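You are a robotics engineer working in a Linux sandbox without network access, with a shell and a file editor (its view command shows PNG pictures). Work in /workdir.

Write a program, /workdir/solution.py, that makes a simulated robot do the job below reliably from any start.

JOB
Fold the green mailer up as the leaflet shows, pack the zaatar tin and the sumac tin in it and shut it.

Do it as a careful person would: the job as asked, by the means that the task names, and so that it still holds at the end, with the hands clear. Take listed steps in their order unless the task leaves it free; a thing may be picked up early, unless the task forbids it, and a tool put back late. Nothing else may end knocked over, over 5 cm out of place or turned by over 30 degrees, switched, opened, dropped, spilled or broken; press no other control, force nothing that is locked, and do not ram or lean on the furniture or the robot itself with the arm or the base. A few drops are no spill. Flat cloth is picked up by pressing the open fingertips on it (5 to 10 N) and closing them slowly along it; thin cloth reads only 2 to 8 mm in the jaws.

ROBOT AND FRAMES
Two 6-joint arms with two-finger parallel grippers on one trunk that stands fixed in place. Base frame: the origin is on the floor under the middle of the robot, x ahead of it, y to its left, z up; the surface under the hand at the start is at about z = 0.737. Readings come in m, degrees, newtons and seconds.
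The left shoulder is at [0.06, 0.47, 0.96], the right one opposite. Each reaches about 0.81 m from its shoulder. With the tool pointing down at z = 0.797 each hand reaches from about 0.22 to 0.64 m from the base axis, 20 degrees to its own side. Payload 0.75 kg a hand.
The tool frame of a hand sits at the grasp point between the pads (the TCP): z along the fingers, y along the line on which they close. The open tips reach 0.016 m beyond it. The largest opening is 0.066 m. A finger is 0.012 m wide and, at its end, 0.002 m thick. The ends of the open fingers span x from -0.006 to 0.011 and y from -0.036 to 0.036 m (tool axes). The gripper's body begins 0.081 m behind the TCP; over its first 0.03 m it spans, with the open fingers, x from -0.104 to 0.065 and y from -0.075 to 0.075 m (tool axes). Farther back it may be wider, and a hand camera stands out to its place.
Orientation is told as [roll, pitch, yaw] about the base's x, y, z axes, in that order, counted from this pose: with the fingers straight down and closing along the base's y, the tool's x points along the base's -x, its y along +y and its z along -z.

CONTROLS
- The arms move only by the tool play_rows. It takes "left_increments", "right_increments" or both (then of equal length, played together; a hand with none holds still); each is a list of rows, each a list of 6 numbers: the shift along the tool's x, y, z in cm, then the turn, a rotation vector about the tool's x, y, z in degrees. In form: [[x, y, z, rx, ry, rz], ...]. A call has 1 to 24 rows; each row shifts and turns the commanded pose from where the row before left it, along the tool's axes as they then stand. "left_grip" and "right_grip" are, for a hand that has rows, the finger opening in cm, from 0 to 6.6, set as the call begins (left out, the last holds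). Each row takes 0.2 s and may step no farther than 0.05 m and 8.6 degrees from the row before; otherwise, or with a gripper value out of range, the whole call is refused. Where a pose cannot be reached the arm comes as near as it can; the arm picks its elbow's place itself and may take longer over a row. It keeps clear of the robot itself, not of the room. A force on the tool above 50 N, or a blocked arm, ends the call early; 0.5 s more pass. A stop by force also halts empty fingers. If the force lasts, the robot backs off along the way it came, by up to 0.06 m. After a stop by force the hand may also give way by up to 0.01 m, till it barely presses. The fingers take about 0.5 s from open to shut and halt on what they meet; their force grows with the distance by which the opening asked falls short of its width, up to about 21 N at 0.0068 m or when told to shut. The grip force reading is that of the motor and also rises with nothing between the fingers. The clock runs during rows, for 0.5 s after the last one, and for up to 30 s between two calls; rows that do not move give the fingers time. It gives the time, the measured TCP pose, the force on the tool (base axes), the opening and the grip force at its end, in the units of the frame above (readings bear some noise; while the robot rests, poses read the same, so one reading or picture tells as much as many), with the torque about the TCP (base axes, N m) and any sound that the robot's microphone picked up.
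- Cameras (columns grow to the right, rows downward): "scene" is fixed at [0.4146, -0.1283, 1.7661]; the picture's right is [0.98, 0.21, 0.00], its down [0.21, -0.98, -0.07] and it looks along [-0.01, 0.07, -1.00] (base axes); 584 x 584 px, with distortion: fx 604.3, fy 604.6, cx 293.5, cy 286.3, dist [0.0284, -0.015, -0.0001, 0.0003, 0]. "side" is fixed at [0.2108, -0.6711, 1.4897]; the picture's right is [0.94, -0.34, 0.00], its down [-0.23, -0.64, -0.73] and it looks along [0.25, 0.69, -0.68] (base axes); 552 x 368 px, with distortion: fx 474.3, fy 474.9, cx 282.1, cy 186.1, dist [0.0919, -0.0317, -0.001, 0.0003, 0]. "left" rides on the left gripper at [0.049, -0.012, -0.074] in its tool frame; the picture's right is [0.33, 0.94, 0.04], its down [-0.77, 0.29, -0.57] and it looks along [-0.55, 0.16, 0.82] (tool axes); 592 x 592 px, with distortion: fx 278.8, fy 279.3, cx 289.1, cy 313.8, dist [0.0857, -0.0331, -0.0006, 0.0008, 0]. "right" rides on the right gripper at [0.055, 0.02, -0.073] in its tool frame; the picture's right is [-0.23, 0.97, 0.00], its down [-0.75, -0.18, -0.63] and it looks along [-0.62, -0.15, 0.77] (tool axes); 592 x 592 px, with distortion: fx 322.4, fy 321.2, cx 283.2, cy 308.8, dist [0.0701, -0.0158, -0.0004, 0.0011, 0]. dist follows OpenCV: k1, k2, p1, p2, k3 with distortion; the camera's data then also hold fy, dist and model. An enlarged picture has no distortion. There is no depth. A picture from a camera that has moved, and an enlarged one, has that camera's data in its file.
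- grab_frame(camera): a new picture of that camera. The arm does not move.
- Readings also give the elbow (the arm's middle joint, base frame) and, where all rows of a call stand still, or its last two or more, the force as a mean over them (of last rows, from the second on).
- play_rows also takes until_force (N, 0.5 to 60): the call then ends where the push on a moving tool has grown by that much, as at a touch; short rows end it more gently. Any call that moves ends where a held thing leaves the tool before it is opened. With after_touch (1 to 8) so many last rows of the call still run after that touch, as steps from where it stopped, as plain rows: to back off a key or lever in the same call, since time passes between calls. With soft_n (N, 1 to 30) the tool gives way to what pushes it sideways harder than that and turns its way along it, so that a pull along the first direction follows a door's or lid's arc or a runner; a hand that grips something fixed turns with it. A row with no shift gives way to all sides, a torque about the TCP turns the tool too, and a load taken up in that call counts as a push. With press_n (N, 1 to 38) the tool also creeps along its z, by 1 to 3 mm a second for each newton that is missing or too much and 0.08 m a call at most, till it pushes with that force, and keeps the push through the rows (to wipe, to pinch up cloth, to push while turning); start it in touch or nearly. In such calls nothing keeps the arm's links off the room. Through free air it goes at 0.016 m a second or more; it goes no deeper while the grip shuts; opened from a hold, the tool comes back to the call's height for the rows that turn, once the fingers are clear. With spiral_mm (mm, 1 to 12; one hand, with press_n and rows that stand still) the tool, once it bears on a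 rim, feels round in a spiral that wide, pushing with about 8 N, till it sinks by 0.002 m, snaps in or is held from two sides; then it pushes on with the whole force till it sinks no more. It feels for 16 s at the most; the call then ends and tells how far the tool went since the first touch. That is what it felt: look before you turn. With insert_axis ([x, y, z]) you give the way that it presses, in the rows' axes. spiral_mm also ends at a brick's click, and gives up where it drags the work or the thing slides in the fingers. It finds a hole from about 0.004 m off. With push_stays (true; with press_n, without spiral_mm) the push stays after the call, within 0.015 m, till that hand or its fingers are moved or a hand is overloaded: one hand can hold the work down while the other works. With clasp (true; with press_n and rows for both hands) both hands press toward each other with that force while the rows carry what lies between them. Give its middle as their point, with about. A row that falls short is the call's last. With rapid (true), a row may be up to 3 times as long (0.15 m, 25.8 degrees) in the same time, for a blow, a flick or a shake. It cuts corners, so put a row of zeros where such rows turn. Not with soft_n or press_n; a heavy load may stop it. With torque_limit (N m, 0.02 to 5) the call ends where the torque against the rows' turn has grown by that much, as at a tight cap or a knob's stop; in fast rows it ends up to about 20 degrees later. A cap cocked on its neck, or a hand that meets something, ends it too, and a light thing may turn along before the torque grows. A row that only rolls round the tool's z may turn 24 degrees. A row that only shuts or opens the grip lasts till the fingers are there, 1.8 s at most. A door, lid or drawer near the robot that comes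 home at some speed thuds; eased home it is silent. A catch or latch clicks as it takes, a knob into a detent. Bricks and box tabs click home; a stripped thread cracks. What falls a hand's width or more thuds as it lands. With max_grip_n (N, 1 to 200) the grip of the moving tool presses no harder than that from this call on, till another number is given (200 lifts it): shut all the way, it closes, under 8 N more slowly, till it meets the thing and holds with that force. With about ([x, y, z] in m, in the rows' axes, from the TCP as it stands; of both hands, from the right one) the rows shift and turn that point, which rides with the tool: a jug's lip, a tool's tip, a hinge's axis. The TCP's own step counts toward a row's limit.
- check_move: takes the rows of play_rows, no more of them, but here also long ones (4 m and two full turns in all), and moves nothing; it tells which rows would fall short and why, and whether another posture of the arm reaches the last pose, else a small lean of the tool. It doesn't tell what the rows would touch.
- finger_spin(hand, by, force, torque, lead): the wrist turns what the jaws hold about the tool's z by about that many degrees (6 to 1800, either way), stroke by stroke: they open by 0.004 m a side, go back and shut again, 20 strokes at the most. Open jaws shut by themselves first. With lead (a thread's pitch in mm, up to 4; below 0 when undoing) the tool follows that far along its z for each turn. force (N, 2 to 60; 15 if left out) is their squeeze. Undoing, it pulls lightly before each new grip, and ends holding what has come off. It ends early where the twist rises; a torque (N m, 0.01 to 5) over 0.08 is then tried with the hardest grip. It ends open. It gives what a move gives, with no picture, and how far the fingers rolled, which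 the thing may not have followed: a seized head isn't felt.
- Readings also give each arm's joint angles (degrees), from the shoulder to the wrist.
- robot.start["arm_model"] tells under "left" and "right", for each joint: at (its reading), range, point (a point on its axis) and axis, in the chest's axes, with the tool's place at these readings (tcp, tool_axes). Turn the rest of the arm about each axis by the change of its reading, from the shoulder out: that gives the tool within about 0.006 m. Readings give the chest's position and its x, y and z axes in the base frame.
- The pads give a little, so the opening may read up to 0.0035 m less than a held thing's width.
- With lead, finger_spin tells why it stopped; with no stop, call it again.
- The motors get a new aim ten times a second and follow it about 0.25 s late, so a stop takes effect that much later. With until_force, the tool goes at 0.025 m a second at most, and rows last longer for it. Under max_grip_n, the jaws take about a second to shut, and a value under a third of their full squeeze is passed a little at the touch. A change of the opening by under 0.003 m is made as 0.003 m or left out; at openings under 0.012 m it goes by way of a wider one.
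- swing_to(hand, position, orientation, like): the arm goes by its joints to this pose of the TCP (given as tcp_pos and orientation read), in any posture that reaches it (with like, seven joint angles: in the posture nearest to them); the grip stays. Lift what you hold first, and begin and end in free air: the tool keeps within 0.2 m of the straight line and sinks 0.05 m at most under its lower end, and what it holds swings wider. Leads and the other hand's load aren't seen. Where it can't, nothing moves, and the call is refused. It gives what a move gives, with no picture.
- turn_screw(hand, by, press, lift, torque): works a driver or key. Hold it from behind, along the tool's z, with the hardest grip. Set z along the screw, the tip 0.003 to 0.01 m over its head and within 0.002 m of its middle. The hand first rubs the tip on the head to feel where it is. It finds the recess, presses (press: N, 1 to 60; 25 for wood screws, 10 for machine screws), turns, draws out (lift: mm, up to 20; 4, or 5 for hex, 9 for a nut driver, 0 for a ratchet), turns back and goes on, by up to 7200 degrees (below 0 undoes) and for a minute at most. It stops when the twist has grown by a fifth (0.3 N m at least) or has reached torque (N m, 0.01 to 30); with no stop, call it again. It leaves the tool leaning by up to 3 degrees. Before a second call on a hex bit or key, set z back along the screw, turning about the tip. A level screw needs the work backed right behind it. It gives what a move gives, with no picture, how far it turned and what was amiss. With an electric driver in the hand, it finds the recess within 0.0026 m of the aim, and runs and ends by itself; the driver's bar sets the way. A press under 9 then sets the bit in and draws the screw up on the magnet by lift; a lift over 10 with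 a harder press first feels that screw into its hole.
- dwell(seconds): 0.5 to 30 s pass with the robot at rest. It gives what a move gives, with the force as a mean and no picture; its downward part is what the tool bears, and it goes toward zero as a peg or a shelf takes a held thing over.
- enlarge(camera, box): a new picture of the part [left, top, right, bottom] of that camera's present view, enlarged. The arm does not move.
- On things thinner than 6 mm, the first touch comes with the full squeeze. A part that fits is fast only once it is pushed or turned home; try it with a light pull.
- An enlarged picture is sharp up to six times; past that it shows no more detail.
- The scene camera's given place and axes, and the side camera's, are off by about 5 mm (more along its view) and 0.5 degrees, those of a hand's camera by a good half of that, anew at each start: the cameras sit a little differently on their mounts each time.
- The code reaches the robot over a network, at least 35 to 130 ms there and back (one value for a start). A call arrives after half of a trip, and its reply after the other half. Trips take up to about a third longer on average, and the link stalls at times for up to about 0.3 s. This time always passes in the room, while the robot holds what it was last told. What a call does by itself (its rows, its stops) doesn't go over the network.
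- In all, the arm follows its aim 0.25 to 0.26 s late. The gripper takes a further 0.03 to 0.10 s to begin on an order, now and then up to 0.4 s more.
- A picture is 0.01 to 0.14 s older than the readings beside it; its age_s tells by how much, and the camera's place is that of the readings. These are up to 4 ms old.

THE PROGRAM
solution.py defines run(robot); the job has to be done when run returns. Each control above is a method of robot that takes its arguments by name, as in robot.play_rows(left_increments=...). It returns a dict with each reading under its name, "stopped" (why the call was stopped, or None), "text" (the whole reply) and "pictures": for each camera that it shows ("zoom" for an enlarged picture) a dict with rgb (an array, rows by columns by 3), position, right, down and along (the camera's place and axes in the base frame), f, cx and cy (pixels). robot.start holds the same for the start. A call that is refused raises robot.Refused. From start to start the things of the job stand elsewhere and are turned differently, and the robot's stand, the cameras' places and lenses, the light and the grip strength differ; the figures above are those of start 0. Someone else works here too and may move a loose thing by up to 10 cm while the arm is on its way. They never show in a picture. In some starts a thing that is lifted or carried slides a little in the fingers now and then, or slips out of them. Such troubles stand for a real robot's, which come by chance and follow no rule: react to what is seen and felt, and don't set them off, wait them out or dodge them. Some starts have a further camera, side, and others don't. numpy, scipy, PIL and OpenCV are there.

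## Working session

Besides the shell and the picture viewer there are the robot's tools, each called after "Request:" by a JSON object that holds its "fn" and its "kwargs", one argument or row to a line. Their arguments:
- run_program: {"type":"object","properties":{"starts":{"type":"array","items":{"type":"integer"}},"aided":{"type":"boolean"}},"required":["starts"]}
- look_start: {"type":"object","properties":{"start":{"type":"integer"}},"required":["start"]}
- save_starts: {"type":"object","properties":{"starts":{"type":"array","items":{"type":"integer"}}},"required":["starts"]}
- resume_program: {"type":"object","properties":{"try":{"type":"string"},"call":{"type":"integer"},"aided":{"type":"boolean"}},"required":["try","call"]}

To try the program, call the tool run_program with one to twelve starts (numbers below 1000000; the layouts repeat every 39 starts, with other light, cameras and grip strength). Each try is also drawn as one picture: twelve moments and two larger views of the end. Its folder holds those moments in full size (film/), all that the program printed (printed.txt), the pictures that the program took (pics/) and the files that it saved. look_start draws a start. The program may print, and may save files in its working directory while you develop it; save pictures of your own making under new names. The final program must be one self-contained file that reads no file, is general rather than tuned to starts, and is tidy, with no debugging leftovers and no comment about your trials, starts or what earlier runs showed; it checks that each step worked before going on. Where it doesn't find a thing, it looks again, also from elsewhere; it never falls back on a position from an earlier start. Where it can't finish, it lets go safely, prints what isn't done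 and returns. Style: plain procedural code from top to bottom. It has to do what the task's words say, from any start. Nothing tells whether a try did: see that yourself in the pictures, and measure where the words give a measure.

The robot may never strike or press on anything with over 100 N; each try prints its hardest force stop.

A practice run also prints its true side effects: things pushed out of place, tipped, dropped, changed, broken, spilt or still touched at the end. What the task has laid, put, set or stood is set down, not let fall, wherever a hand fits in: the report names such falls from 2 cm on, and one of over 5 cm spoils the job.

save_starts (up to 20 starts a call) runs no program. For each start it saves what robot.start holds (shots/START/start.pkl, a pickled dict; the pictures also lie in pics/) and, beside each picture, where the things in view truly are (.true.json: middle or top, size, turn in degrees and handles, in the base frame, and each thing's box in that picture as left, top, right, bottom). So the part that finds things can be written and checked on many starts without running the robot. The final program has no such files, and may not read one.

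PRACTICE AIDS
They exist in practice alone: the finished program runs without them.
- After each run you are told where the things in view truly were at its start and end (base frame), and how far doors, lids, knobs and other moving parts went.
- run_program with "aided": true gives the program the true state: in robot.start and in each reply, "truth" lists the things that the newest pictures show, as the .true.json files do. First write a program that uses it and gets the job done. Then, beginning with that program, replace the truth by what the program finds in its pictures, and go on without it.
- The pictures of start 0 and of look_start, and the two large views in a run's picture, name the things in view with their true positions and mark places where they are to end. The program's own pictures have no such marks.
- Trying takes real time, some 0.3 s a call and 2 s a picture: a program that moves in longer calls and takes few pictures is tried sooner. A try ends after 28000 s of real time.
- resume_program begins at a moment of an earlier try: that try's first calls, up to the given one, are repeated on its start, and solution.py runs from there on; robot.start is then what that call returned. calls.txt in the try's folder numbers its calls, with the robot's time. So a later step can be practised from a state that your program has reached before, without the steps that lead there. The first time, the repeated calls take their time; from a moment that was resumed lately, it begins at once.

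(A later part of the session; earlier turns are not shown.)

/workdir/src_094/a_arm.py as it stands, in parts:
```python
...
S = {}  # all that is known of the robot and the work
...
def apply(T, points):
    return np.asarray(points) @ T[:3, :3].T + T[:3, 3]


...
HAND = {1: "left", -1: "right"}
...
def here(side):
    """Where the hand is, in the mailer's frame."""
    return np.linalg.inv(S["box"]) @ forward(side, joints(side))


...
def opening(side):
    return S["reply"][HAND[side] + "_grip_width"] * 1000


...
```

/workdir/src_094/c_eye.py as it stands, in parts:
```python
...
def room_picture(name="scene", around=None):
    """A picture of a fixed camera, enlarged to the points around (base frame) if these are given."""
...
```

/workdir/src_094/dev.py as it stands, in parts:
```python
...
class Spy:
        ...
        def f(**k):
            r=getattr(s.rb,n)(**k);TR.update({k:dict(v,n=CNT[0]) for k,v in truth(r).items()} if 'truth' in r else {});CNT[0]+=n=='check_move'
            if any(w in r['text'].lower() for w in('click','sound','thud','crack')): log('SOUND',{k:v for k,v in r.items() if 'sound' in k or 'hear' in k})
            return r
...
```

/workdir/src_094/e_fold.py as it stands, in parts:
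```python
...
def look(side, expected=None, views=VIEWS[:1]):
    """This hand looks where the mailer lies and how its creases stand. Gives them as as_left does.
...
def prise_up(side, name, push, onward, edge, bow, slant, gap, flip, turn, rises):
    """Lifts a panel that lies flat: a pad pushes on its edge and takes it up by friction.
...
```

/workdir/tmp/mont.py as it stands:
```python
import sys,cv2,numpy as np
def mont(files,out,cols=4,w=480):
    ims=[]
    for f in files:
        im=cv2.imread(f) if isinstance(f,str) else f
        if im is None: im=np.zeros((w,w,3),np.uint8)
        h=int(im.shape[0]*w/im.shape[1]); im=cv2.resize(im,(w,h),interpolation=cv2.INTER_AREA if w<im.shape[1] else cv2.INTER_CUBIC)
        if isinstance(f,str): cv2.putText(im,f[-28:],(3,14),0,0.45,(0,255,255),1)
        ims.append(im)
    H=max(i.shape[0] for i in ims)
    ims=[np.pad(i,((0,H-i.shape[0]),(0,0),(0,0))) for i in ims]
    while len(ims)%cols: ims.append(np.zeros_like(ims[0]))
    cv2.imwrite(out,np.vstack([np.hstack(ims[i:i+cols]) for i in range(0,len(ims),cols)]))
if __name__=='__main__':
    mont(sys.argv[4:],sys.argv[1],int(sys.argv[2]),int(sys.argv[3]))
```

```bash
cd /workdir && cat src/f_shut.py src/g_main.py
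```

```text
# ---------------------------------------------------------------- packing and shutting

def carry(side, goal):
    """The hand that holds the mailer slides it to goal (base frame)."""
    way = difference(S["box"], goal)
    move({side: [twist(way * part) @ aimed(side) for part in np.linspace(0, 1, 5)]}, 12, force={side: (0, 0, -2)})
    S["box"] = goal


def grasping(top, turn=0):
    """The left hand round a tin whose top is there (mailer's frame)."""
    return level((*top, turn)) @ tool((2, 0, -17), 15, 180, 180)


def take_tin(name):
    """Grips a tin where its neighbour and the trunk leave room. Gives the hand's pose."""
    top, other = (apply(np.linalg.inv(S["box"]), S["tins"][which]) for which in (name, TINS[name == TINS[0]]))

    def ease(turn):
        T = grasping(top, turn)
        fingers = apply(T, [(x, y, -12) for x in (-10, 10) for y in (-40, 40)])
        room = min(np.linalg.norm((fingers - other)[:, :2], axis=1).min() - 29, 20)
        return room - abs(turn - 60) / 20 - 100 * (not all(in_reach(1, S["box"] @ shifted(T, z=z)) for z in (0, 70)))

    turn = max(range(0, 281, 10), key=ease)
    work(1, [shifted(grasping(top, turn), z=z) for z in (70, 45)], 35, 66, rest=2)
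    seen = ring_middle(hand_picture(1), S["tins"][name])
    log('tin', name, turn, None if seen is None else seen - S["tins"][name])  # DEV
    check(seen is not None and np.linalg.norm(seen - S["tins"][name]) < 8, f"the {name} tin has been moved")
    pick = grasping(apply(np.linalg.inv(S["box"]), seen), turn)
    work(1, [shifted(pick, z=38), shifted(pick, z=26)], 6)
    show('above', [1])  # DEV
    pick = shifted(pick, *0.7 * (aimed(1) - here(1))[:2, 3])
    work(1, shifted(pick, z=6), 6)
    show('at', [1])  # DEV
    check(here(1)[2, 3] < pick[2, 3] + 12, f"a finger has come down on the {name} tin")
    work(1, pick, 6)
    work(1, pick, grip=0, rest=4)
    show(('grip', opening(1)), [1])  # DEV
    check(opening(1) > 42, f"the fingers missed the {name} tin")
    return pick


def set_tin_down(place):
    work(1, shifted(place, z=8), 6, rest=0)
    down = touch_down({1: shifted(place, z=2)}, 8)[1]
    show(('down', opening(1)), [1])  # DEV
    check(opening(1) > 42, "the tin slipped out of the fingers")
    work(1, down, grip=min(66, opening(1) + 9), rest=3)
    work(1, [back_off(down, 25), back_off(down, 110)], 12, rest=0)


def pack_tin(name):
    """Takes a tin from where it stands, carries it low and sets it down in the mailer's free half."""
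    other = S["tins"][TINS[name == TINS[0]]]
    taken = apply(np.linalg.inv(S["box"]), other)[1] if in_mailer(other) else 33
    top = np.array([6, np.clip(taken - np.copysign(70, taken), -48, 48), CARD / 2 + TIN])
    pick, place = take_tin(name), grasping(top)
    beside = shifted(place, -25, 150 - top[1])
    try:
        work(1, [shifted(pick, z=40), shifted(beside, z=45)], 20, rest=0)
        check(opening(1) > 42, "the tin slipped out of the fingers")
        work(1, [shifted(beside, 0, -10, 74), shifted(place, -20, 40 - top[1], 74), shifted(place, -4, 0, 30)], 20)
    except Failed:
        if opening(1) > 42:
            work(1, [shifted(here(1), z=30), shifted(pick, z=75), shifted(pick, z=30)], 20)
            set_tin_down(pick)
        raise
    show(('over', opening(1)), [1])  # DEV
    set_tin_down(place)
    S["tins"][name] = apply(S["box"], top)


def fold_wings():
    """Both hands fold the wings in, and lower the lid till the side walls keep them.

    The right hand keeps its wing pinched and carries the lid; the left one makes room and only leans a pad on its wing.
    """
    name, angles = ("wing", 1), dict(S["angles"])

    def at(side, wing, lid=0, rise=None, gap=CARD):
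        hinge, slant = crease(name, {**angles, "lid": lid}), -62 if side > 0 else -78
        return mirrored(pad(hinge, wing, (28, -82, -CARD / 2), rise or wing, slant, gap) @ pose((6, 0, 0)), side)

    def leaning(lid):
        return shifted(at(1, 98, rise=42, gap=22), *(at(1, 98, lid) - at(1, 98))[:3, 3])

    start = {side: angles["wing", side] for side in HAND}
    for distances, step, grip, rest in (((90, 35), 35, 38, 0), ((0,), 8, 38, 1), ((0,), 8, 0, 4)):
        move({side: [back_off(at(side, start[side], angles["lid"]), d) for d in distances] for side in HAND},
             step, dict.fromkeys(HAND, grip), rest=rest)
    zshow(('pinch', opening(1), opening(-1)), 0)  # DEV
    check(min(map(opening, HAND)) > 0.8, "the fingers missed a wing")
    for left, right in ((45, 35), (102, 35), (58, 58), (46, 98)):
        goal = {1: left, -1: right}
        move({side: [at(side, a) for a in np.linspace(start[side], goal[side], 7)[1:]] for side in HAND},
             force=dict.fromkeys(HAND, (0, 0, -4)), rest=0)
        start = goal
    zshow((left, right), 0)  # DEV
    move({1: leaning(0), -1: at(-1, 98)}, 6, {1: 22}, {1: (0, -3, -1), -1: (0, 0, -8)})
    zshow('fork', 0)  # DEV
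    lids = np.linspace(0, 36, 9)
    move({1: [leaning(lid) for lid in lids], -1: [at(-1, 98, lid) for lid in lids]}, 6, force={1: (0, -3, -1), -1: (-1, 0, -9)})
    zshow(36, 0)  # DEV
    work(1, [shifted(leaning(36), y=8), shifted(back_off(leaning(36), 20), y=25), shifted(on_lid(50), 0, 110, 40)], 15, rest=0)
    last = at(-1, 90, 50)
    move({-1: [at(-1, 92, 43), last]}, 6, force={-1: (0, 0, -6)}, rest=0)
    work(1, [shifted(on_lid(50), 10, 0, 30), on_lid(48)], 15, 0, rest=0)
    work(1, on_lid(50), force=(-1, 0, -4))
    move({-1: last}, grip={-1: 16}, rest=2)
    zshow('open', 0)  # DEV
    move({-1: [back_off(last, 26), shifted(back_off(last, 26), y=-45), shifted(last, 0, -100, 60)]}, 12, rest=0)
    work(1, [on_lid(lid) for lid in (56, 62, 68)], 8, force=(0, 0, -7))
    zshow('down', 1)  # DEV
    work(1, [on_lid(lid) for lid in (62, 56, 52)], 8, force=(0, 0, -2))


def on_lid(lid):
    return tool(apply(panel("lid", {"back": 90, "lid": lid}), (70, 35, -CARD)), 20, 90, 90)


def bend_tuck():
    """While the left hand bears on the lid, the right one takes the tuck flap by its side and twists it round its crease."""
    angles = look(-1, {"lid": 52, ("wing", 1): 88, ("wing", -1): 88}, LID_VIEWS)
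    check(min(angles["wing", side] for side in HAND) > 45, "a wing has stayed outside")

    def at(tuck):
        return pinching("tuck", tuck, (32, 65), 80, -1, angles)

    def twist_through(tucks, shares):
        move({1: [on_lid(52)] * len(tucks), -1: [mirrored(at(tuck), -1) for tuck in tucks]},
             force={1: [(0, 0, -2 - 4 * share) for share in shares], -1: [(0, 0, 4 * share) for share in shares]})

    work(-1, [back_off(at(angles["tuck"]), distance) for distance in (80, 30)], 35, 26, rest=0)
    pinch(-1, at(angles["tuck"]))
    twist_through(np.linspace(angles["tuck"], 104, 12), np.minimum(np.arange(12) / 2, 1))
    zshow('twisted', 0)  # DEV
    twist_through(np.linspace(104, 52, 6), np.linspace(1, 0, 6))
    work(-1, at(52), grip=16, rest=2)
    work(-1, [back_off(at(52), 30), shifted(back_off(at(52), 70), z=50)], 15, rest=0)


def press_lid():
    """The left fingertips press the lid so low that the wings' friction keeps it half shut, and leave it."""
    work(1, [on_lid(lid) for lid in (58, 64, 70, 76)], 8, force=(0, 0, -8))
    zshow('deep', 1)  # DEV
    work(1, [on_lid(lid) for lid in (70, 64, 58, 52)], 8, force=(0, 0, -2), rest=0)
    work(1, [shifted(on_lid(52), 5, 0, 20), shifted(on_lid(52), 20, 80, 60)], 15, rest=0)


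def shut_lid():
    """The right hand backs the mailer. One left finger leads the tuck flap inside the front wall, the other presses the lid."""
    angles, gap = dict(S["angles"]), 45
    backing = tool((63, 16, 46), 56, 68, -112)

    def astride(lid, tuck):
        return pad(crease("tuck", {**angles, "lid": lid}), tuck, (34, -6, -CARD / 2), -33, 14, -gap)

    def follow(path, newtons, down):
        push = np.array([(-cos(lid + tuck), 0, -sin(lid + tuck)) for lid, tuck in path]) * np.reshape(newtons, (-1, 1))
        move({1: [astride(*both) for both in path], -1: [mirrored(backing, -1)] * len(path)}, 4,
             force={1: push - (0, 0, down), -1: push * (-0.8, 0, 0)})

    start, bent = (angles["lid"], angles["tuck"]), (55, 120)
    work(-1, [shifted(backing, 10, 60, 90), shifted(backing, 10, 0, 30)], 35, 0, rest=0)
    work(-1, [shifted(backing, 10), backing], 8)
    work(1, [shifted(astride(*start), 0, 60, 50), shifted(astride(*start), z=20)], 35, gap, rest=0)
    zshow('backed', 0)  # DEV
    follow(np.linspace(start, bent, 12), np.minimum(np.arange(12) * 0.7, 5), 0)
    zshow('bent', 0)  # DEV
    follow(np.linspace(bent, (72, 114), 4)[1:], 4, 6)
    zshow('low', 0)  # DEV
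    follow([(72, 114)], 4, 6 + np.clip((here(1) - aimed(1))[2, 3], 0, 8))
    zshow('in', 0)  # DEV

    def pressing(lid):
        point = apply(panel("lid", {**angles, "lid": lid}), (80, -6, -CARD / 2))
        return pad(pose(point), 0, (0, 0, 0), np.interp(lid, (72, 78, 90), (118, 92, 84)), 14, gap)

    move({1: [pressing(lid) for lid in (74, 78, 84, 90)], -1: [mirrored(backing, -1)] * 4}, 3, force={1: (0, 0, -8)})
    work(1, pressing(90), force=(0, 0, -18))
    zshow('home', 1)  # DEV
    work(-1, [shifted(backing, 10), shifted(backing, 10, 0, 30), shifted(backing, 10, 90, 80)], 20, rest=0)
    lift_off([1], 100)


# ---------------------------------------------------------------- the job, step by step

def lift_panel(side, name, rest, push, *how):
    """Prises a panel up, harder each time, till its edge stays off the table; rest holds the angles to be expected then."""
    for more in (0, 0.5, 1.5, 0.5, 2.5):
        if slope(side, name) < 0.55 * rest[name]:
            prise_up(side, name, push + more, *how)
            look(side, rest)
    check(slope(side, name) >= 0.55 * rest[name], "the card does not come off the table")


def slide_blank(x, tolerance):
    """Brings the blank that far ahead; far to the right it is turned a little, which suits the right wrist."""
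    goal = level((x, *S["box"][1:3, 3], -2 - S["box"][1, 3] / 17))
    for _ in range(3):
        if not close_to(goal, tolerance, 5):
            drag_blank(goal)
            look(1), look(-1)
    check(close_to(goal, tolerance, 5), "the blank does not slide to its place")


def lift_back_wall():
    slide_blank(305, 20)
    hold_down(1, tool((-30, 65, 4), 28, 90, -90), 30)
    look(-1)
    lift_panel(-1, "back", {"back": 8.5}, 6, 2, (158, 98), {"back": 44}, 22, 30, 1, 22, (80, 90))
    work(-1, push_over(-1, "back", (158, 98), 22, 40, 1, 10, (75, 92), 88, 13, 2), 20)
    look(-1, {"back": 36})
    check(slope(-1, "back") > 25, "the back wall fell back")
    lift_off([1], 110)


def crease_back_wall():
    slide_blank(394, 12)
    hold_down(1, tool((-5, 180, 4), 28, 90, -90), 30, 60)
    work(-1, push_over(-1, "back", (158, 98), 25, 40, 1, 10, (80, 92), 142 + min(S["angles"]["lid"], 12), 20, 2), 20)
    check(look(-1, {"back": 68})["back"] > 55, "the back wall fell back")
    lift_off([1], 110)


def raise_front_wall():
    """Ends with the right hand holding the wall upright."""
    if S["angles"]["front"] > 36:
        return hold_front(-1)
    ear, over = ("front ear", 1), tool((-30, 150, 120), 27, 90, 90)
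    work(1, over, 40)
    hold_down(1, tool((-9, 35, 4), 27, 90, 90), 32, 44)
    if look(-1)["front"] < 13:
        lift_panel(-1, ear, {ear: 20}, 6, 2, (55, 21), {ear: 45}, 0, 50, 1, 0, (84, 102))
        lift_by_ear(-1, 8, 1)
        check(look(-1, {"front": 21, ear: 32})["front"] >= 13, "the front wall fell back")
    push_over(-1, "front", (55, -47), -16, 44, 1, 0, (82, 90), 86, 12, 5)
    upright = pinching("front", 90, (25, -52), -20, 1, {})
    pinch(-1, upright)
    work(-1, upright, force=(0, 0, -20))
    S["angles"]["front"] = 90
    lift_off([1], 110)
    work(1, over, 40)


def keep_front(side):
    """Sees to it that this hand holds the front wall, and has the other one look."""
    if opening(side) >= 7:
        hold_front(side, 25 + 5 * bool(S["locked"]))
    look(-side)


def fold_ears(side):
    if S["angles"]["back"] < 57 and S["angles"]["back ear", side] < 24:
        keep_front(1)
        work(-1, push_over(-1, "back", (158, 98), 25, 40, 1, 10, (80, 92), 96, 20, 1), 20)
        check(look(-1, {"back": 65})["back"] > 45, "the back wall fell back")
    keep_front(-side)
    for wall, goal, rest, posture in (("back", 75, 35, (46, 108, -85)), ("back", 172, 88, (26, 150, -152)),
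                                      ("front", 168, 90, (21, 90, -160))):
        ear = (wall + " ear", 1)
        for _ in range(2):
            if as_left(side)[ear] < rest - 11:
                sweep_ear(side, wall, goal, posture)
                look(side, {ear: rest, "back": S["angles"]["back"]})
        check(as_left(side)[ear] >= rest - 15, f"the {wall} ear does not stay folded")


def lift_side_wall(side):
    outer, top, inner = SIDE_WALL
    keep_front(-side)
    if as_left(side)[outer] < 30:
        lift_panel(side, inner, {top: 4, inner: 17}, 8, 3, (53.1, 16), {top: 24, inner: 34}, 0, 60, -1, 0, (84, 96))
        raise_side(side)
        check(look(side, {outer: 46, top: 7, inner: 36}, VIEWS[::-1])[outer] >= 30, "the side wall fell back")


def lock_side_wall(side):
    outer, top, inner = SIDE_WALL
    if S["locked"]:
        keep_front(-side)
    else:
        hold_front(side, 33, 12)
        look(-side)
        hold_ears(-side)
        let_go(side)
        angles = look(side, {"front": 90, "back": 87})
        check(angles["front"] > 68 and angles["back"] > 74, "the walls are not held upright")
    if as_left(side)[top] < 30:
        iron_top(side)
        look(side, {outer: 50, top: 46, inner: 45}, VIEWS[::-1])
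    elif not S["locked"]:
        draw_upright(-side)
    S["clicks"] = 0
    together = roll_in(side)
    rest = (90, 90, 90) if S["clicks"] else (50, 46, 64)
    check(look(side, dict(zip(SIDE_WALL, rest)), VIEWS[::-1])[outer] > 76 and together, "the tabs did not catch")
    S["locked"] += as_left(side, dict.fromkeys(WALLS))
    S["angles"].update(dict.fromkeys(S["locked"], 90))
    if opening(-side) >= 7:
        lift_off([-side], 100)
        look(-side, {("front ear", 1): 90, ("back ear", 1): 87})


def centre_box():
    keep_front(-1)
    carry(-1, level((375, 0, S["box"][2, 3], 0)))
    let_go(-1)
    look(-1)
    park(-1)


def pack(name):
    look(1)
    if not in_mailer(find_tin(name)):
        pack_tin(name)


def fold_lid():
    look(-1)
    lid = look(1)["lid"]
    if lid < 36:
        fold_wings()
    else:
        work(1, [shifted(on_lid(lid), 20, 80, 60), shifted(on_lid(lid), 10, 0, 30)], 35, 0, rest=0)
        work(1, [on_lid(lid), on_lid(52)], 8, force=(0, 0, -2))
    bend_tuck()
    press_lid()
    for side in (-1, 1):
        angles = look(side, {"lid": 54, "tuck": 50}, LID_VIEWS)
    check(angles["lid"] > 42 and angles["tuck"] > 25, "the lid does not stay half shut")


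def close_lid():
    if S["angles"]["lid"] <= 42:
        fold_lid()
    if S["angles"]["lid"] <= 80:
        shut_lid()
    angles = look(1, {"lid": 90, "tuck": 90}, LID_VIEWS)
    check(angles["lid"] > 80 and min(angles["wing", 1], angles["wing", -1]) > 70, "the lid sprang open")
    S["locked"] = list(PANELS)


def push_box_aside():
    """The open left fingers push the shut mailer to the right till the board's place is free."""
    goal = right_edge(board_home()) - 135
    if S["box"][1, 3] > goal + 15:
        path = [tool((0, y, 24), 26, 90, 90) for y in np.linspace(120, 101 + goal - S["box"][1, 3], 6)]
        park(-1)
        work(1, [shifted(path[0], y=10, z=100), shifted(path[0], z=20)], 35, 66, rest=0)
        work(1, path, 8)
        work(1, [shifted(path[-1], y=15), shifted(path[-1], y=50, z=100)], 20, rest=0)
        S["box"] = S["box"] @ pose((0, goal - S["box"][1, 3], 0))
    park(1)
    look(-1)
    check(S["box"][1, 3] < goal + 30, "the mailer does not slide aside")
    park(-1)


def put_board_back():
    S.update(box=pose(), angles={}, tins={})
    way = np.zeros(3)
    for _ in range(4):
        ends = apply(S["board"], [(-30, 0, 0), (30, 0, 0)])
        find_board([ends + way * part for part in np.linspace(1, 0, 1 + int(np.linalg.norm(way) / 40))])
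        way = (board_home() - S["board"])[:3, 3] * (1, 1, 0)
        turn = (heading(board_home()) - heading(S["board"]) + 90) % 180 - 90
        log('home',way,round(turn))  # DEV
        if np.linalg.norm(way) < 22:
            if abs(turn) < 18:
                return park(1)
            way = np.array([0, 40, 0])
        # A towed board swings into line behind the spot by which it is drawn.
        far = np.linalg.norm(way)
        slide_board(way, rot("z", np.clip(-turn / (1 - np.exp(-far / 145)), -80, 80)) @ way * 40 / far)
    raise Failed("the board does not slide back")


def withdraw():
    """Both hands let go and rise clear of the work."""
    for side in sorted(HAND, key=lambda side: -S["force"][side][2]):
        start = here(side)
        if start[2, 3] < 145 or opening(side) < 60:
            move({side: start}, grip={side: min(66, opening(side) + 12)}, rest=2)
            move({side: [shifted(back_off(start, 25), z=12), shifted(back_off(start, 45), y=20 * side, z=80)]}, 12, rest=0)


def attempt(step, *arguments):
    """Does a step. Where it fails, the hands let go and look again, and it is begun anew."""
    for again in (True, True, False):
        try:
            return step(*arguments)
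        except Failed as trouble:
            failed(step, trouble)  # DEV
            if not again:
                raise
        withdraw()
        if S["angles"]:
            names, views = (LID, LID_VIEWS + VIEWS[:1]) if step in (fold_lid, close_lid) else (WALLS, VIEWS[::-1])
            for side in HAND:
                locked = as_left(side, dict.fromkeys(S["locked"]))
                look(side, {name: as_left(side)[name] for name in names if name not in locked}, views)


STEPS = [("making room for the blank", make_room),
         ("truing the arms", calibrate),
         ("lifting the back wall", lift_back_wall),
         ("creasing the back wall", crease_back_wall),
         ("raising the front wall", raise_front_wall),
         ("folding the left ears", fold_ears, 1),
         ("folding the right ears", fold_ears, -1),
         ("raising the right side wall", lift_side_wall, -1),
         ("locking the right side wall", lock_side_wall, -1),
         ("raising the left side wall", lift_side_wall, 1),
         ("locking the left side wall", lock_side_wall, 1),
         ("bringing the box to the middle", centre_box),
         ("packing the zaatar tin", pack, "zaatar"),
         ("packing the sumac tin", pack, "sumac"),
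         ("folding the wings and the tuck flap", fold_lid),
         ("shutting the lid", close_lid),
         ("pushing the mailer off the board's place", push_box_aside),
         ("putting the board back", put_board_back)]


def run(robot):
    begin(robot)
    for done, (_, step, *arguments) in enumerate(STEPS):
        if not stage(robot, done): continue  # DEV
        try:
            attempt(step, *arguments)
        except (Failed, robot.Refused) as trouble:
            print(f"Stopped: {trouble}. Not done:", ", ".join(title for title, *_ in STEPS[done:][:2]))  # DEV [:2]
            try:
                withdraw()
            except (Failed, robot.Refused):
                print("The hands could not be taken clear.")
            return
```

```bash
cd /workdir && cat src/dev.py && cat b.sh at.sh sec.sh && cat ed.py
```

```text
import os;os.environ.update(OMP_NUM_THREADS="1");cv2.setNumThreads(1)
import pickle
np.set_printoptions(suppress=True,precision=1,linewidth=200)
TN={'front':'front wall','back':'back wall','lid':'lid','tuck':'tuck flap'}
for g,n in HAND.items():
    TN.update({('outer',g):n+' outer wall',('top',g):n+' wall top',('inner',g):n+' inner wall',('front ear',g):n+' front ear',('back ear',g):n+' back ear',('wing',g):n+' lid wing'})
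def short(k): return k if isinstance(k,str) else k[0].replace('front ','f').replace('back ','b')+'.LR'[k[1]]
def truth(r=None): return {t['name'].replace('green mailer','').strip():t for t in (r or S['reply']).get('truth',[])}
def true_box(r=None):
    T=truth(r);m=T[''];return level((*(np.array(m['centre'])*1000),m['yaw']+90))
def show(tag,hs=(),r=None):
    T=TR;m=truth(r).get('');A=S.setdefault('true',{});ch=[]
    for k,v in TN.items():
        if v in T and abs(T[v]['now']-A.get(k,0))>0.9: ch.append(f"{short(k)}={T[v]['now']:.0f}");A[k]=T[v]['now']
    b=''
    if m:
        d=difference(S['box'],true_box(r))[[0,1,2,5]].round().astype(int).tolist()+[m['tilt']]
        if d!=S.get('lastd'): b='box'+str(d).replace(' ','')
        S['lastd']=d
    f=lambda a:str(np.round(a).astype(int).tolist()).replace(' ','')
    log(tag,*['.LR'[g]+'e'+f((here(g)-aimed(g))[:3,3])+'F'+f(S['reply'][HAND[g]+'_wrist_force']) for g in hs],b,*ch,*[l for l in S['reply']['text'].split('\n') if l and not l.startswith(('left','right','chest','t:'))])
TR={};CNT=[0]
class Spy:
    def __init__(s,rb): s.rb=rb;s.start=rb and rb.start;s.Refused=rb and rb.Refused
    def __getattr__(s,n):
        def f(**k):
            r=getattr(s.rb,n)(**k);TR.update({k:dict(v,n=CNT[0]) for k,v in truth(r).items()} if 'truth' in r else {});CNT[0]+=n=='check_move'
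            if any(w in r['text'].lower() for w in('click','sound','thud','crack')): log('SOUND',{k:v for k,v in r.items() if 'sound' in k or 'hear' in k})
            return r
        return f
def save(tag='state'):
    pickle.dump({k:v for k,v in S.items() if k not in('robot',)},open(tag+'.pkl','wb'));log('saved',tag,'t',S['reply']['t'])
def load(robot,run,tag='state'):
    import glob
    S.update(pickle.load(open(glob.glob(f'/workdir/runs/{run}*/{tag}.pkl')[0],'rb')));S['robot']=Spy(robot)
def snap(name='side',r=170):
    if name not in S['cameras']: room_picture(name)
    return room_picture(name,apply(S['box'],[(x,y,z) for x in(-r*.7,r*.7) for y in(-r,r) for z in(0,r)]))
def tangles():
    T=TR;A=dict(S['angles'])
    for k,v in TN.items():
        if v in T: A[k]=T[v]['now']
    return A
def keep(p,tag):
    n=S['nk']=S.get('nk',0)+1
    pickle.dump(dict(pics=[{k:v for k,v in q.items() if k not in('smooth','card','trust')} for q in p],box=S['box'],angles=dict(S['angles']),tag=tag,true={k:TR[v]['now'] for k,v in TN.items() if v in TR and TR[v]['n']>CNT[0]-len(p)},hands={g:here(g) for g in HAND},gaps={g:opening(g) for g in HAND}),open(f'look{n:02d}.pkl','wb'))
def tlook(sides,tag=''):
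    """aided stand-in for look()"""
    P=[hand_picture(g) for g in sides]+[snap('scene',215)];T=TR
    if S.get('zs'): zshow('',sides[0])
    for k,v in TN.items():
        if v in T: S['angles'][k]=T[v]['now']
    if '' in T:
        tb=level((*(np.array(T['']['centre'])*1000),T['']['yaw']+90))
        if 'toff' not in S: S['toff']=S['box']@np.linalg.inv(tb)
        d=difference(S['box'],S['toff']@tb);S['box']=S['box']@level((d[0],d[1],0,d[5]))
    print('LOOK',tag,*[f'{short(k)}={v:.0f}' for k,v in S['angles'].items() if abs(v)>1.5 and abs(v-S.get('la',{}).get(k,0))>.9],'' in T and (d[[0,1,5]].round().astype(int).tolist(),T['']['tilt']));S['la']=dict(S['angles'])
    keep(P,tag)
def zshow(tag,g,cam='side'):
    hs=[g] if g else HAND
    if not S.get('zs'): return show(tag,hs)
    if not S.get('side',1): cam='scene'
    if cam not in S['cameras']: room_picture(cam)
    room_picture(cam,apply(S['box'],[(x,y*g,z) for x in(-70,70) for y in(70,210) for z in(0,130)] if S['zs']==1 else [(x,y,z) for x in(-80,80) for y in(-110,110) for z in(0,190)]))
    if S['zs']==3: S['robot'].grab_frame(camera=HAND[-g or 1])
    show(tag,hs)
def guard(f):
    import traceback
    try: f()
    except Exception as e: print('EXC',repr(e)[:200],*[f'{t.name}:{t.lineno}' for t in traceback.extract_tb(e.__traceback__)[1:]])
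def looked(before,exp,e):
    o=[]
    for k,v in S['angles'].items():
        t=TR.get(TN[k]);t=t['now'] if t and t['n']>=CNT[0]-1 else None
        bad=t is not None and abs(t-v)>3
        if k in exp or abs(v-before[1].get(k,0))>4 or bad: o.append(f'{short(k)}={v:.0f}'+(f'/{t:.0f}' if bad else '?'*(t is None)))
    d=difference(before[0],S['box'])[[0,1,5]].round().astype(int).tolist();m=TR.get('')
    if m and m['n']>=CNT[0]-1:
        tb=level((*(np.array(m['centre'])*1000),m['yaw']+90));S.setdefault('toff',S['box']@np.linalg.inv(tb));er=difference(S['box'],S['toff']@tb)[[0,1,5]]
        if abs(er).max()>2.5 or m['tilt']: o.append(f"ERR{er}t{m['tilt']}")
    log('L%d'%S['nk'],*o,*([d] if max(map(abs,d))>2 else []),round(e))
def log(*a):
    print(*a,file=open('log.txt','a'))
    if OPT.get('talk'): print(*a)
def failed(step,e):
    import traceback
    a=('FAIL t',S['reply']['t'],str(e)[:110],*[f'{t.name}:{t.lineno}' for t in traceback.extract_tb(e.__traceback__)[1:] if t.name not in('work','move','play','check')])
    print(*a);print(*a,file=open('log.txt','a'));S['angles'] and snap('side' if S.get('side',1) else 'scene')
    S['fails']=S.get('fails',0)+1
    if OPT.get('stop') and S['fails']>=OPT['stop']: raise SystemExit
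OPT={}
def stage(robot,n):
    """OPT: run (state to load), first, last, set"""
    if n==0: S['robot']=Spy(robot);S['side']='side' in robot.start.get('pictures',{})
    if n<OPT.get('first',0) or n>OPT.get('last',99): return False
    if n==OPT.get('first',0):
        if 'run' in OPT: load(robot,OPT['run'],OPT.get('tag',f's{n}'))
        S.update(zs=0,verbose=0,fails=0,fine=None);S.update(OPT.get('set',{}))
    else: save(f's{n}')
    return True
_play=play
def play(commands,grip,**o):
    """S['fine']=(function name, rows): play in pieces and show each"""
    import inspect
    n=S.get('fine')
    if not n or n[0] not in [f.function for f in inspect.stack()]: return _play(commands,grip,**o)
    k=max(map(len,commands.values()))
    if k<n[2]: return _play(commands,grip,**o),show(('p',k,here(n[3])[:3,3].round().astype(int).tolist()),[n[3]])
    for i in range(0,k,n[1]):
        _play({g:c[i:i+n[1]] for g,c in commands.items()},grip,**o)
        zshow((i,here(n[3])[:3,3].round().astype(int).tolist(),(S['command'][n[3]]-read_pose(n[3]))[:3,3].round().astype(int).tolist()),n[3])
cat src/a_arm.py src/b_box.py src/c_eye.py src/d_job.py src/e_fold.py src/f_shut.py src/g_main.py src/dev.py > solution.py; echo "OPT.update($1)" >> solution.py; [ -n "$2" ] && cat $2 >> solution.py; python -m py_compile solution.py
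# call numbers of the saved states of a run
d=$(ls -d runs/$1*); echo $d $(cat $d/printed.txt $d/log.txt 2>/dev/null | grep saved | while read a tag t v; do echo $tag=$(grep -F " $v s" $d/calls.txt | tail -1 | awk '{print $1}'); done)
# sec.sh RUN FROM TO starts...
r=$1;a=$2;b=$3;shift 3
for s in "$@"; do echo == $s; awk "/saved s$a /{p=1;next} /saved s$b /{p=0} p" runs/${r}_start$s/log.txt | grep -v '^SOUND' | sed 's/stops so far.*//' | cut -c1-${W:-150} | head -${N:-99}; done
import re
def sub(f,a,b):
    s=open(f).read();assert s.count(a)==1,(s.count(a),a);open(f,'w').write(s.replace(a,b))
def setfn(f,name,code):
    s=open(f).read();m=re.search(r'^def '+name+r'\(.*?\n\n\n',s,re.S|re.M);code=code.strip('\n');code=code+'\n\n\n' if code else ''
    open(f,'w').write(s[:m.start()]+code+s[m.end():] if m else s+code)
A,B,C,D='src/a_arm.py','src/b_box.py','src/c_eye.py','src/d_job.py'
E='src/e_fold.py'
F='src/f_shut.py'
G='src/g_main.py'
```

```bash
cd /workdir && W=220 N=70 sh sec.sh 094 9 10 3
```

```text
== 3
L28 wingR=-2/1 ERR[-2.5  0.9 -0.4]t0 56
('in', 5, -4, 1) box[-6,-1,1,-1,0] front=90 fearL=91 bearL=84 innerR=87
top Le[-15,-17,3]F[-5,8,0] 
L29 topL=4/-0 innerL=-3/0 wingR=-2/1 53
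('in', 5, -4, 0) box[-6,0,1,-1,0]
top Le[-15,-18,3]F[-6,7,1] 
L30 topL=4/-0 innerL=-1 56
('in', 5, -4, 0) box[-6,0,1,0,0]
top Le[-17,-19,2]F[-4,7,1] 
L31 topL=4/-0 innerL=2 58
('in', 5, -4, 1) box[-5,0,1,0,0]
top Le[-15,-17,2]F[-4,6,2] 
L32 topL=4/-0 innerL=-4/0 wingR=-2/1 55
('in', 5, -4, 0) box[-5,-1,1,0,0]
top Le[-18,-21,2]F[-5,7,1] box[-5,0,1,0,0]
L33 topL=4/-0 innerL=-2 wingR=-2/1 55
FAIL t 828.8 the card does not come off the table lift_side_wall:1596 lift_panel:1517
L34 outerL=-1? topL=3 innerL=-1 fearL=89 bearL=84 innerR=90/87 wingR=-2/1 [-1, -7, 0] 104
L35 wingL=-3/0 innerR=90/87 [1, 3, 0] 67
L36 innerR=90/87 57
('in', 5, -4, 2) box[-6,0,1,0,0] innerL=-0
top Le[-15,-17,4]F[-5,6,2] 
L37 topL=4/-0 innerL=-2 innerR=90/87 wingR=-2/1 58
('in', 5, -4, 2) 
top Le[-18,-18,4]F[-4,6,1] 
L38 topL=4/-0 innerL=-2 innerR=90/87 ERR[-2.5  1.1  0.1]t0 55
('in', 5, -4, 2) 
top Le[-17,-19,3]F[-6,7,1] 
L39 topL=4/-0 innerL=-0 innerR=90/87 57
('in', 5, -4, 2) box[-5,-1,1,0,0]
top Le[-17,-18,4]F[-5,7,1] 
L40 topL=3 innerL=2 innerR=90/87 wingR=-2/1 53
('in', 5, -4, 2) box[-6,-1,1,0,0]
top Le[-20,-20,3]F[-5,6,1] box[-6,0,1,0,0]
L41 topL=3/-0 innerL=-1 innerR=90/87 52
FAIL t 998.3 the card does not come off the table lift_side_wall:1596 lift_panel:1517
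L42 outerL=-1? topL=3 innerL=-1 fearL=90 bearL=84 innerR=90/86 wingR=-2/1 [-1, -7, 0] 103
L43 innerR=90/86 ERR[-2.5 -1.  -0. ]t0 65
L44 innerR=90/86 54
('in', 5, -4, 2) box[-5,-1,1,0,0] lid=0 topR=93
top Le[-16,-16,5]F[-5,8,1] 
L45 topL=4/1 innerL=-1 innerR=90/87 54
('in', 5, -4, 2) box[-6,-1,1,0,0]
top Le[-17,-17,5]F[-5,7,1] 
L46 topL=4/1 innerL=0 innerR=90/87 55
('in', 5, -4, 2) 
top Le[-18,-19,4]F[-5,6,1] 
L47 topL=4/0 innerL=-1 innerR=90/87 51
('in', 5, -4, 2) 
top Le[-16,-18,5]F[-5,7,2] 
L48 topL=3 innerL=1 innerR=90/87 56
('in', 5, -4, 2) box[-7,0,1,1,0]
top Le[-19,-20,4]F[-4,7,1] 
L49 topL=3 innerL=3 innerR=90/87 ERR[-2.6  0.3  0.3]t0 55
FAIL t 1168.6 the card does not come off the table lift_side_wall:1596 lift_panel:1517
```

```bash
cd /workdir && for r in 090 094; do for d in runs/${r}_start*; do s=${d##*start}; echo -n "$r/$s R: "; awk '/saved s7 /{p=1;next} /saved s8 /{p=0} p' $d/log.txt | grep -E "^\('in'|^top" | sed 's/ front=.*//;s/ back=.*//' | cut -c1-60 | head -2 | tr '\n' ' '; echo; echo -n "      L: "; awk '/saved s9 /{p=1;next} /saved s10 /{p=0} p' $d/log.txt | grep -E "^\('in'|^top" | sed 's/ front=.*//;s/ back=.*//'| cut -c1-60 | head -4 | tr '\n' ' '; echo; done; done; sh at.sh 094_start3; grep -E '^cal' runs/094_start3/log.txt
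```

```text
090/1 R: ('in', 7, 0, 0) box[-1,-1,3,0,0] fearR=88 top Re[4,2,1]F[-4,-11,7] box[-1,0,3,0,0] topR=10 innerR=52 
      L: ('in', 5, -2, -1) box[-2,-2,3,1,0] top Le[2,-2,1]F[-3,12,8] box[-1,-3,3,1,0] topL=12 innerL=46 
090/10 R: 
      L: 
090/12 R: 
      L: 
090/14 R: ('in', 5, 1, -1) box[0,-2,-3,0,0] fearR=91 top Re[-11,14,1]F[-5,-6,1]  
      L: ('in', 5, 0, -2) box[2,-1,-3,0,0] top Le[2,-1,0]F[-1,12,6]  outerL=-0 topL=39 innerL=17 
090/16 R: ('in', 5, -1, -2)  fearR=90 top Re[4,3,2]F[-2,-10,7] box[-3,-2,0,0,0] topR=13 innerR=46 
      L: ('in', 7, -1, -1) box[-3,-3,0,0,0] bearL=89 top Le[2,-3,1]F[-2,12,7]  topL=12 innerL=50 
090/18 R: 
      L: 
090/20 R: 
      L: 
090/21 R: ('in', 5, 0, 0) box[-3,2,2,0,0] fearR=91 top Re[1,4,3]F[-2,-11,8]  topR=9 innerR=56 
      L: ('in', 5, 0, 0) box[-3,3,2,0,0] top Le[1,-5,3]F[-2,10,6]  topL=13 innerL=52 
090/23 R: ('in', 5, -2, -1) box[-6,3,4,0,0] fearR=89 top Re[5,3,2]F[-4,-10,8] box[-5,4,4,0,0] 
      L: ('in', 7, 1, 0) box[-5,0,4,-1,0] top Le[-11,-18,-2]F[-5,9,2] box[-7,1,4,0,0] outerL=2 topL=14 
090/25 R: ('in', 5, 2, 0) box[0,0,4,1,0] top Re[0,4,1]F[-2,-9,5] box[0,-1,3,0,0] topR=23 innerR=40 
      L: ('in', 5, -1, -2) box[0,-1,3,0,0] top Le[0,-4,2]F[-4,12,8]  topL=11 innerL=51 
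090/3 R: ('in', 5, 2, 0) box[-4,-1,2,0,0] fearR=90 top Re[0,6,1]F[-3,-10,6]  topR=15 innerR=51 
      L: ('in', 5, 2, -1) box[-5,1,2,0,0] top Le[-2,-6,4]F[-3,11,6] box[-4,0,2,-1,0] topL=11 innerL=54 
090/6 R: ('in', 5, 2, -1)  fearR=91 top Re[-1,3,2]F[-4,-11,7]  topR=10 innerR=52 
      L: ('in', 5, 0, -1) box[-4,2,3,2,0] fearL=91 bearL=86 outerR=90 top Le[0,-4,1]F[-3,12,7] box[-3,2,3,1,0] topL=12 innerL=51 
094/1 R: ('in', 5, -1, 0) box[1,0,3,0,0] top Re[3,3,2]F[-2,-11,9]  topR=9 innerR=53 
      L: ('in', 5, 0, -1) box[-3,1,3,1,0] top Le[1,-5,2]F[-3,10,6] box[-2,0,3,0,0] topL=14 innerL=52 
094/10 R: ('in', 5, 1, -1)  top Re[0,6,2]F[-4,-11,10] box[-3,5,0,1,0] 
      L: ('in', 7, 3, -1) box[-8,7,0,0,0] lid=0 fearL=90 bearL=85 top top Le[-7,-9,0]F[-3,8,2] box[-7,5,0,0,0] outerL=1 topL=14 in 
094/12 R: ('in', 5, -1, -2) box[7,5,0,-1,0] fearR=89 top Re[3,4,2]F[-2,-9,5] box[7,6,0,0,0] topR=18 innerR=42 
      L: ('in', 7, -1, 0)  top Le[3,-2,1]F[-3,11,8] box[3,4,0,0,0] topL=11 innerL=50 
094/18 R: ('in', 7, -1, -1) box[4,-2,0,-1,0] fearR=91 top Re[1,6,0]F[-2,-7,5]  topR=11 innerR=55 
      L: ('in', 5, 0, -2) box[1,-3,0,-1,0] fearL=92 bearL=87 innerR=9 top Le[-7,-9,0]F[-3,10,4] box[2,-3,0,-1,0] topL=14 innerL=53 
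094/20 R: ('in', 5, -1, 0) box[0,-1,3,-2,0] fearR=91 top Re[2,3,2]F[-3,-10,7] box[0,0,3,-2,0] topR=13 innerR=49 
      L: ('in', 5, 2, 0) box[-3,-2,3,-1,0] fearL=91 bearL=88 top Le[-7,-11,-1]F[-4,8,2] box[-3,-3,3,-1,0] outerL=6 topL=1 
094/26 R: ('in', 5, -1, -1) box[-6,-1,2,-1,0] top Re[2,2,2]F[-4,-12,8]  topR=10 innerR=51 
      L: ('in', 5, 0, 0) box[-8,0,2,-1,0] top Le[-5,-8,-1]F[-4,7,0]  innerL=20 ('in', 5, -4, 0)  top Le[-12,-13,-3]F[-5,9,1]  outerL=15 topL=12 innerL=47 
094/29 R: ('in', 5, -1, -1) box[0,0,1,-1,0] top Re[-5,9,1]F[-4,-4,1]  innerR=20 
      L: ('in', 5, -1, -1) box[-2,1,1,0,0] top Le[1,-4,3]F[-1,11,7] box[-2,0,1,0,0] topL=12 innerL=51 
094/3 R: ('in', 5, 0, -1) box[-5,-1,1,0,0] fearR=90 top Re[0,4,2]F[-1,-9,4] box[-6,-1,1,0,0] topR=17 innerR=44 
      L: ('in', 5, -4, 1) box[-6,-1,1,-1,0] top Le[-15,-17,3]F[-5,8,0]  ('in', 5, -4, 0) box[-6,0,1,-1,0] top Le[-15,-18,3]F[-6,7,1]  
094/32 R: ('in', 5, -1, -1) box[-2,-3,0,-1,0] fearR=88 top Re[2,1,0]F[-2,-12,8] box[-2,-2,0,-1,0] 
      L: ('in', 5, -2, -3)  top Le[0,-4,1]F[-2,11,4]  topL=19 innerL=42 
094/34 R: ('in', 5, -1, -1) box[-3,1,-2,0,0] fearR=91 top Re[1,5,2]F[-3,-10,7]  
      L: ('in', 5, 0, -2) box[-4,1,-2,1,0] top Le[1,-3,1]F[-2,11,6]  topL=14 innerL=48 topR=93 
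094/35 R: ('in', 5, 0, 1)  fearR=91 top Re[1,3,1]F[-4,-13,11]  topR=6 innerR=57 
      L: ('in', 5, 1, -1) box[-10,-2,2,-1,0] top Le[-2,-8,0]F[-2,8,2]  topL=15 innerL=54 
094/37 R: ('in', 5, -1, -1) box[-2,1,2,0,0] fearR=91 top Re[-10,15,1]F[-6,-5,1] box[-3,2,2,0,0] topR=5 innerR=12 
      L: ('in', 5, -1, -1) box[-5,1,2,1,0] top Le[2,-4,2]F[-3,12,7] box[-4,0,2,0,0] topL=13 innerL=49 
runs/094_start3 runs/094_start32 runs/094_start34 runs/094_start35 runs/094_start37 s1=runs/094_start37/calls.txt:153 s2=runs/094_start37/calls.txt:218 s3=runs/094_start37/calls.txt:267 s4=runs/094_start37/calls.txt:322 s5=runs/094_start37/calls.txt:403 s6=runs/094_start37/calls.txt:434 s7=runs/094_start37/calls.txt:498 s8=runs/094_start37/calls.txt:544 s9=runs/094_start37/calls.txt:655 s10=runs/094_start37/calls.txt:711 s11=runs/094_start37/calls.txt:776 s12=runs/094_start37/calls.txt:795 s13=runs/094_start37/calls.txt:831 s14=runs/094_start37/calls.txt:867 s15=runs/094_start37/calls.txt:948 s16=runs/094_start37/calls.txt:976 s17=runs/094_start37/calls.txt:992
cal 0.6 20 86 {1: array([ 0.2,  0.6, -0.6,  0.4, -0.1,  0.3]), -1: array([ 0.9,  0.7, -0.9, -2.6, -0.6,  2.9])} {1: array([-2.1, -1.6,  1. , -0.2, -0.2, -0.1]), -1: array([-1.6, -2.4,  5.9,  0.1, -0.1,  0. ])}grep: runs/094_start3: Is a directory
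grep: runs/094_start32: Is a directory
grep: runs/094_start34: Is a directory
grep: runs/094_start35: Is a directory
grep: runs/094_start3: Is a directory
grep: runs/094_start32: Is a directory
grep: runs/094_start34: Is a directory
grep: runs/094_start35: Is a directory
grep: runs/094_start3: Is a directory
grep: runs/094_start32: Is a directory
grep: runs/094_start34: Is a directory
grep: runs/094_start35: Is a directory
grep: runs/094_start3: Is a directory
grep: runs/094_start32: Is a directory
grep: runs/094_start34: Is a directory
grep: runs/094_start35: Is a directory
grep: runs/094_start3: Is a directory
grep: runs/094_start32: Is a directory
grep: runs/094_start34: Is a directory
grep: runs/094_start35: Is a directory
grep: runs/094_start3: Is a directory
grep: runs/094_start32: Is a directory
grep: runs/094_start34: Is a directory
grep: runs/094_start35: Is a directory
grep: runs/094_start3: Is a directory
grep: runs/094_start32: Is a directory
grep: runs/094_start34: Is a directory
grep: runs/094_start35: Is a directory
grep: runs/094_start3: Is a directory
grep: runs/094_start32: Is a directory
grep: runs/094_start34: Is a directory
grep: runs/094_start35: Is a directory
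grep: runs/094_start3: Is a directory
grep: runs/094_start32: Is a directory
grep: runs/094_start34: Is a directory
grep: runs/094_start35: Is a directory
grep: runs/094_start3: Is a directory
grep: runs/094_start32: Is a directory
grep: runs/094_start34: Is a directory
grep: runs/094_start35: Is a directory
grep: runs/094_start3: Is a directory
grep: runs/094_start32: Is a directory
grep: runs/094_start34: Is a directory
grep: runs/094_start35: Is a directory
grep: runs/094_start3: Is a directory
grep: runs/094_start32: Is a directory
grep: runs/094_start34: Is a directory
grep: runs/094_start35: Is a directory
grep: runs/094_start3: Is a directory
grep: runs/094_start32: Is a directory
grep: runs/094_start34: Is a directory
grep: runs/094_start35: Is a directory
grep: runs/094_start3: Is a directory
grep: runs/094_start32: Is a directory
grep: runs/094_start34: Is a directory
grep: runs/094_start35: Is a directory
grep: runs/094_start3: Is a directory
grep: runs/094_start32: Is a directory
grep: runs/094_start34: Is a directory
grep: runs/094_start35: Is a directory
grep: runs/094_start3: Is a directory
grep: runs/094_start32: Is a directory
grep: runs/094_start34: Is a directory
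grep: runs/094_start35: Is a directory
grep: runs/094_start3: Is a directory
grep: runs/094_start32: Is a directory
grep: runs/094_start34: Is a directory
grep: runs/094_start35: Is a directory
```

```bash
cd /workdir && sed -i 's#d=$(ls -d runs/$1\*)#d=runs/$1#' at.sh && sed -i "s#glob.glob(f'/workdir/runs/{run}\*/{tag}.pkl')\[0\]#f'/workdir/runs/{run}/{tag}.pkl'#" src/dev.py && sh at.sh 094_start3 && ls runs/094_start3/pics | tail -30 | tr '\n' ' '
```

```text
runs/094_start3 s1=125 s2=189 s3=238 s4=293 s5=374 s6=405 s7=469 s8=515 s9=622
```

```bash
cd /workdir && python tmp/mont.py tmp/m.png 2 590 runs/094_start3/pics/974_zoom.png runs/094_start3/pics/973_left.png
```

```text
(no output)
```

View /workdir/tmp/m.png

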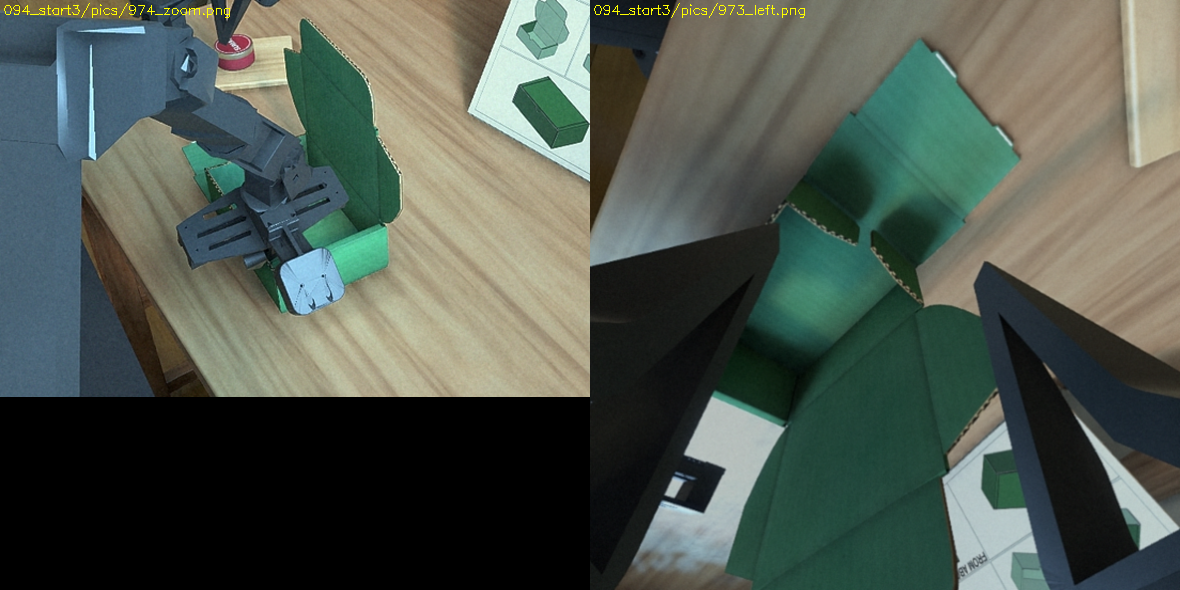

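```bash
cd /workdir && cat > tmp/x.py <<'EOF'
_work=work
def work(side,path,step=25,grip=None,force=(0,0,0),rest=1):
    import inspect
    _work(side,path,step,grip,force,rest)
    if 'prise_up' in [f.function for f in inspect.stack()]:
        h=here(side)
        print('  tip',apply(h,(0,opening(side)/2,0)).round(1),apply(h,(0,-opening(side)/2,0)).round(1),'F',np.round(np.reshape(force,(-1,3))[-1]),S['reply'][HAND[side]+'_wrist_force'])
        if S.get('nz',0)<5:
            S['nz']=S.get('nz',0)+1
            if 'side' not in S['cameras']: room_picture('side')
            S['robot'].grab_frame(camera='left')
def lift_panel(side, name, rest, push, *how):
    prise_up(side, name, push, *how)
    look(side,rest)
    raise SystemExit
EOF
sh b.sh "stop=1,run='094_start3',first=9,last=9,talk=1" tmp/x.py
```

```text
(no output)
```

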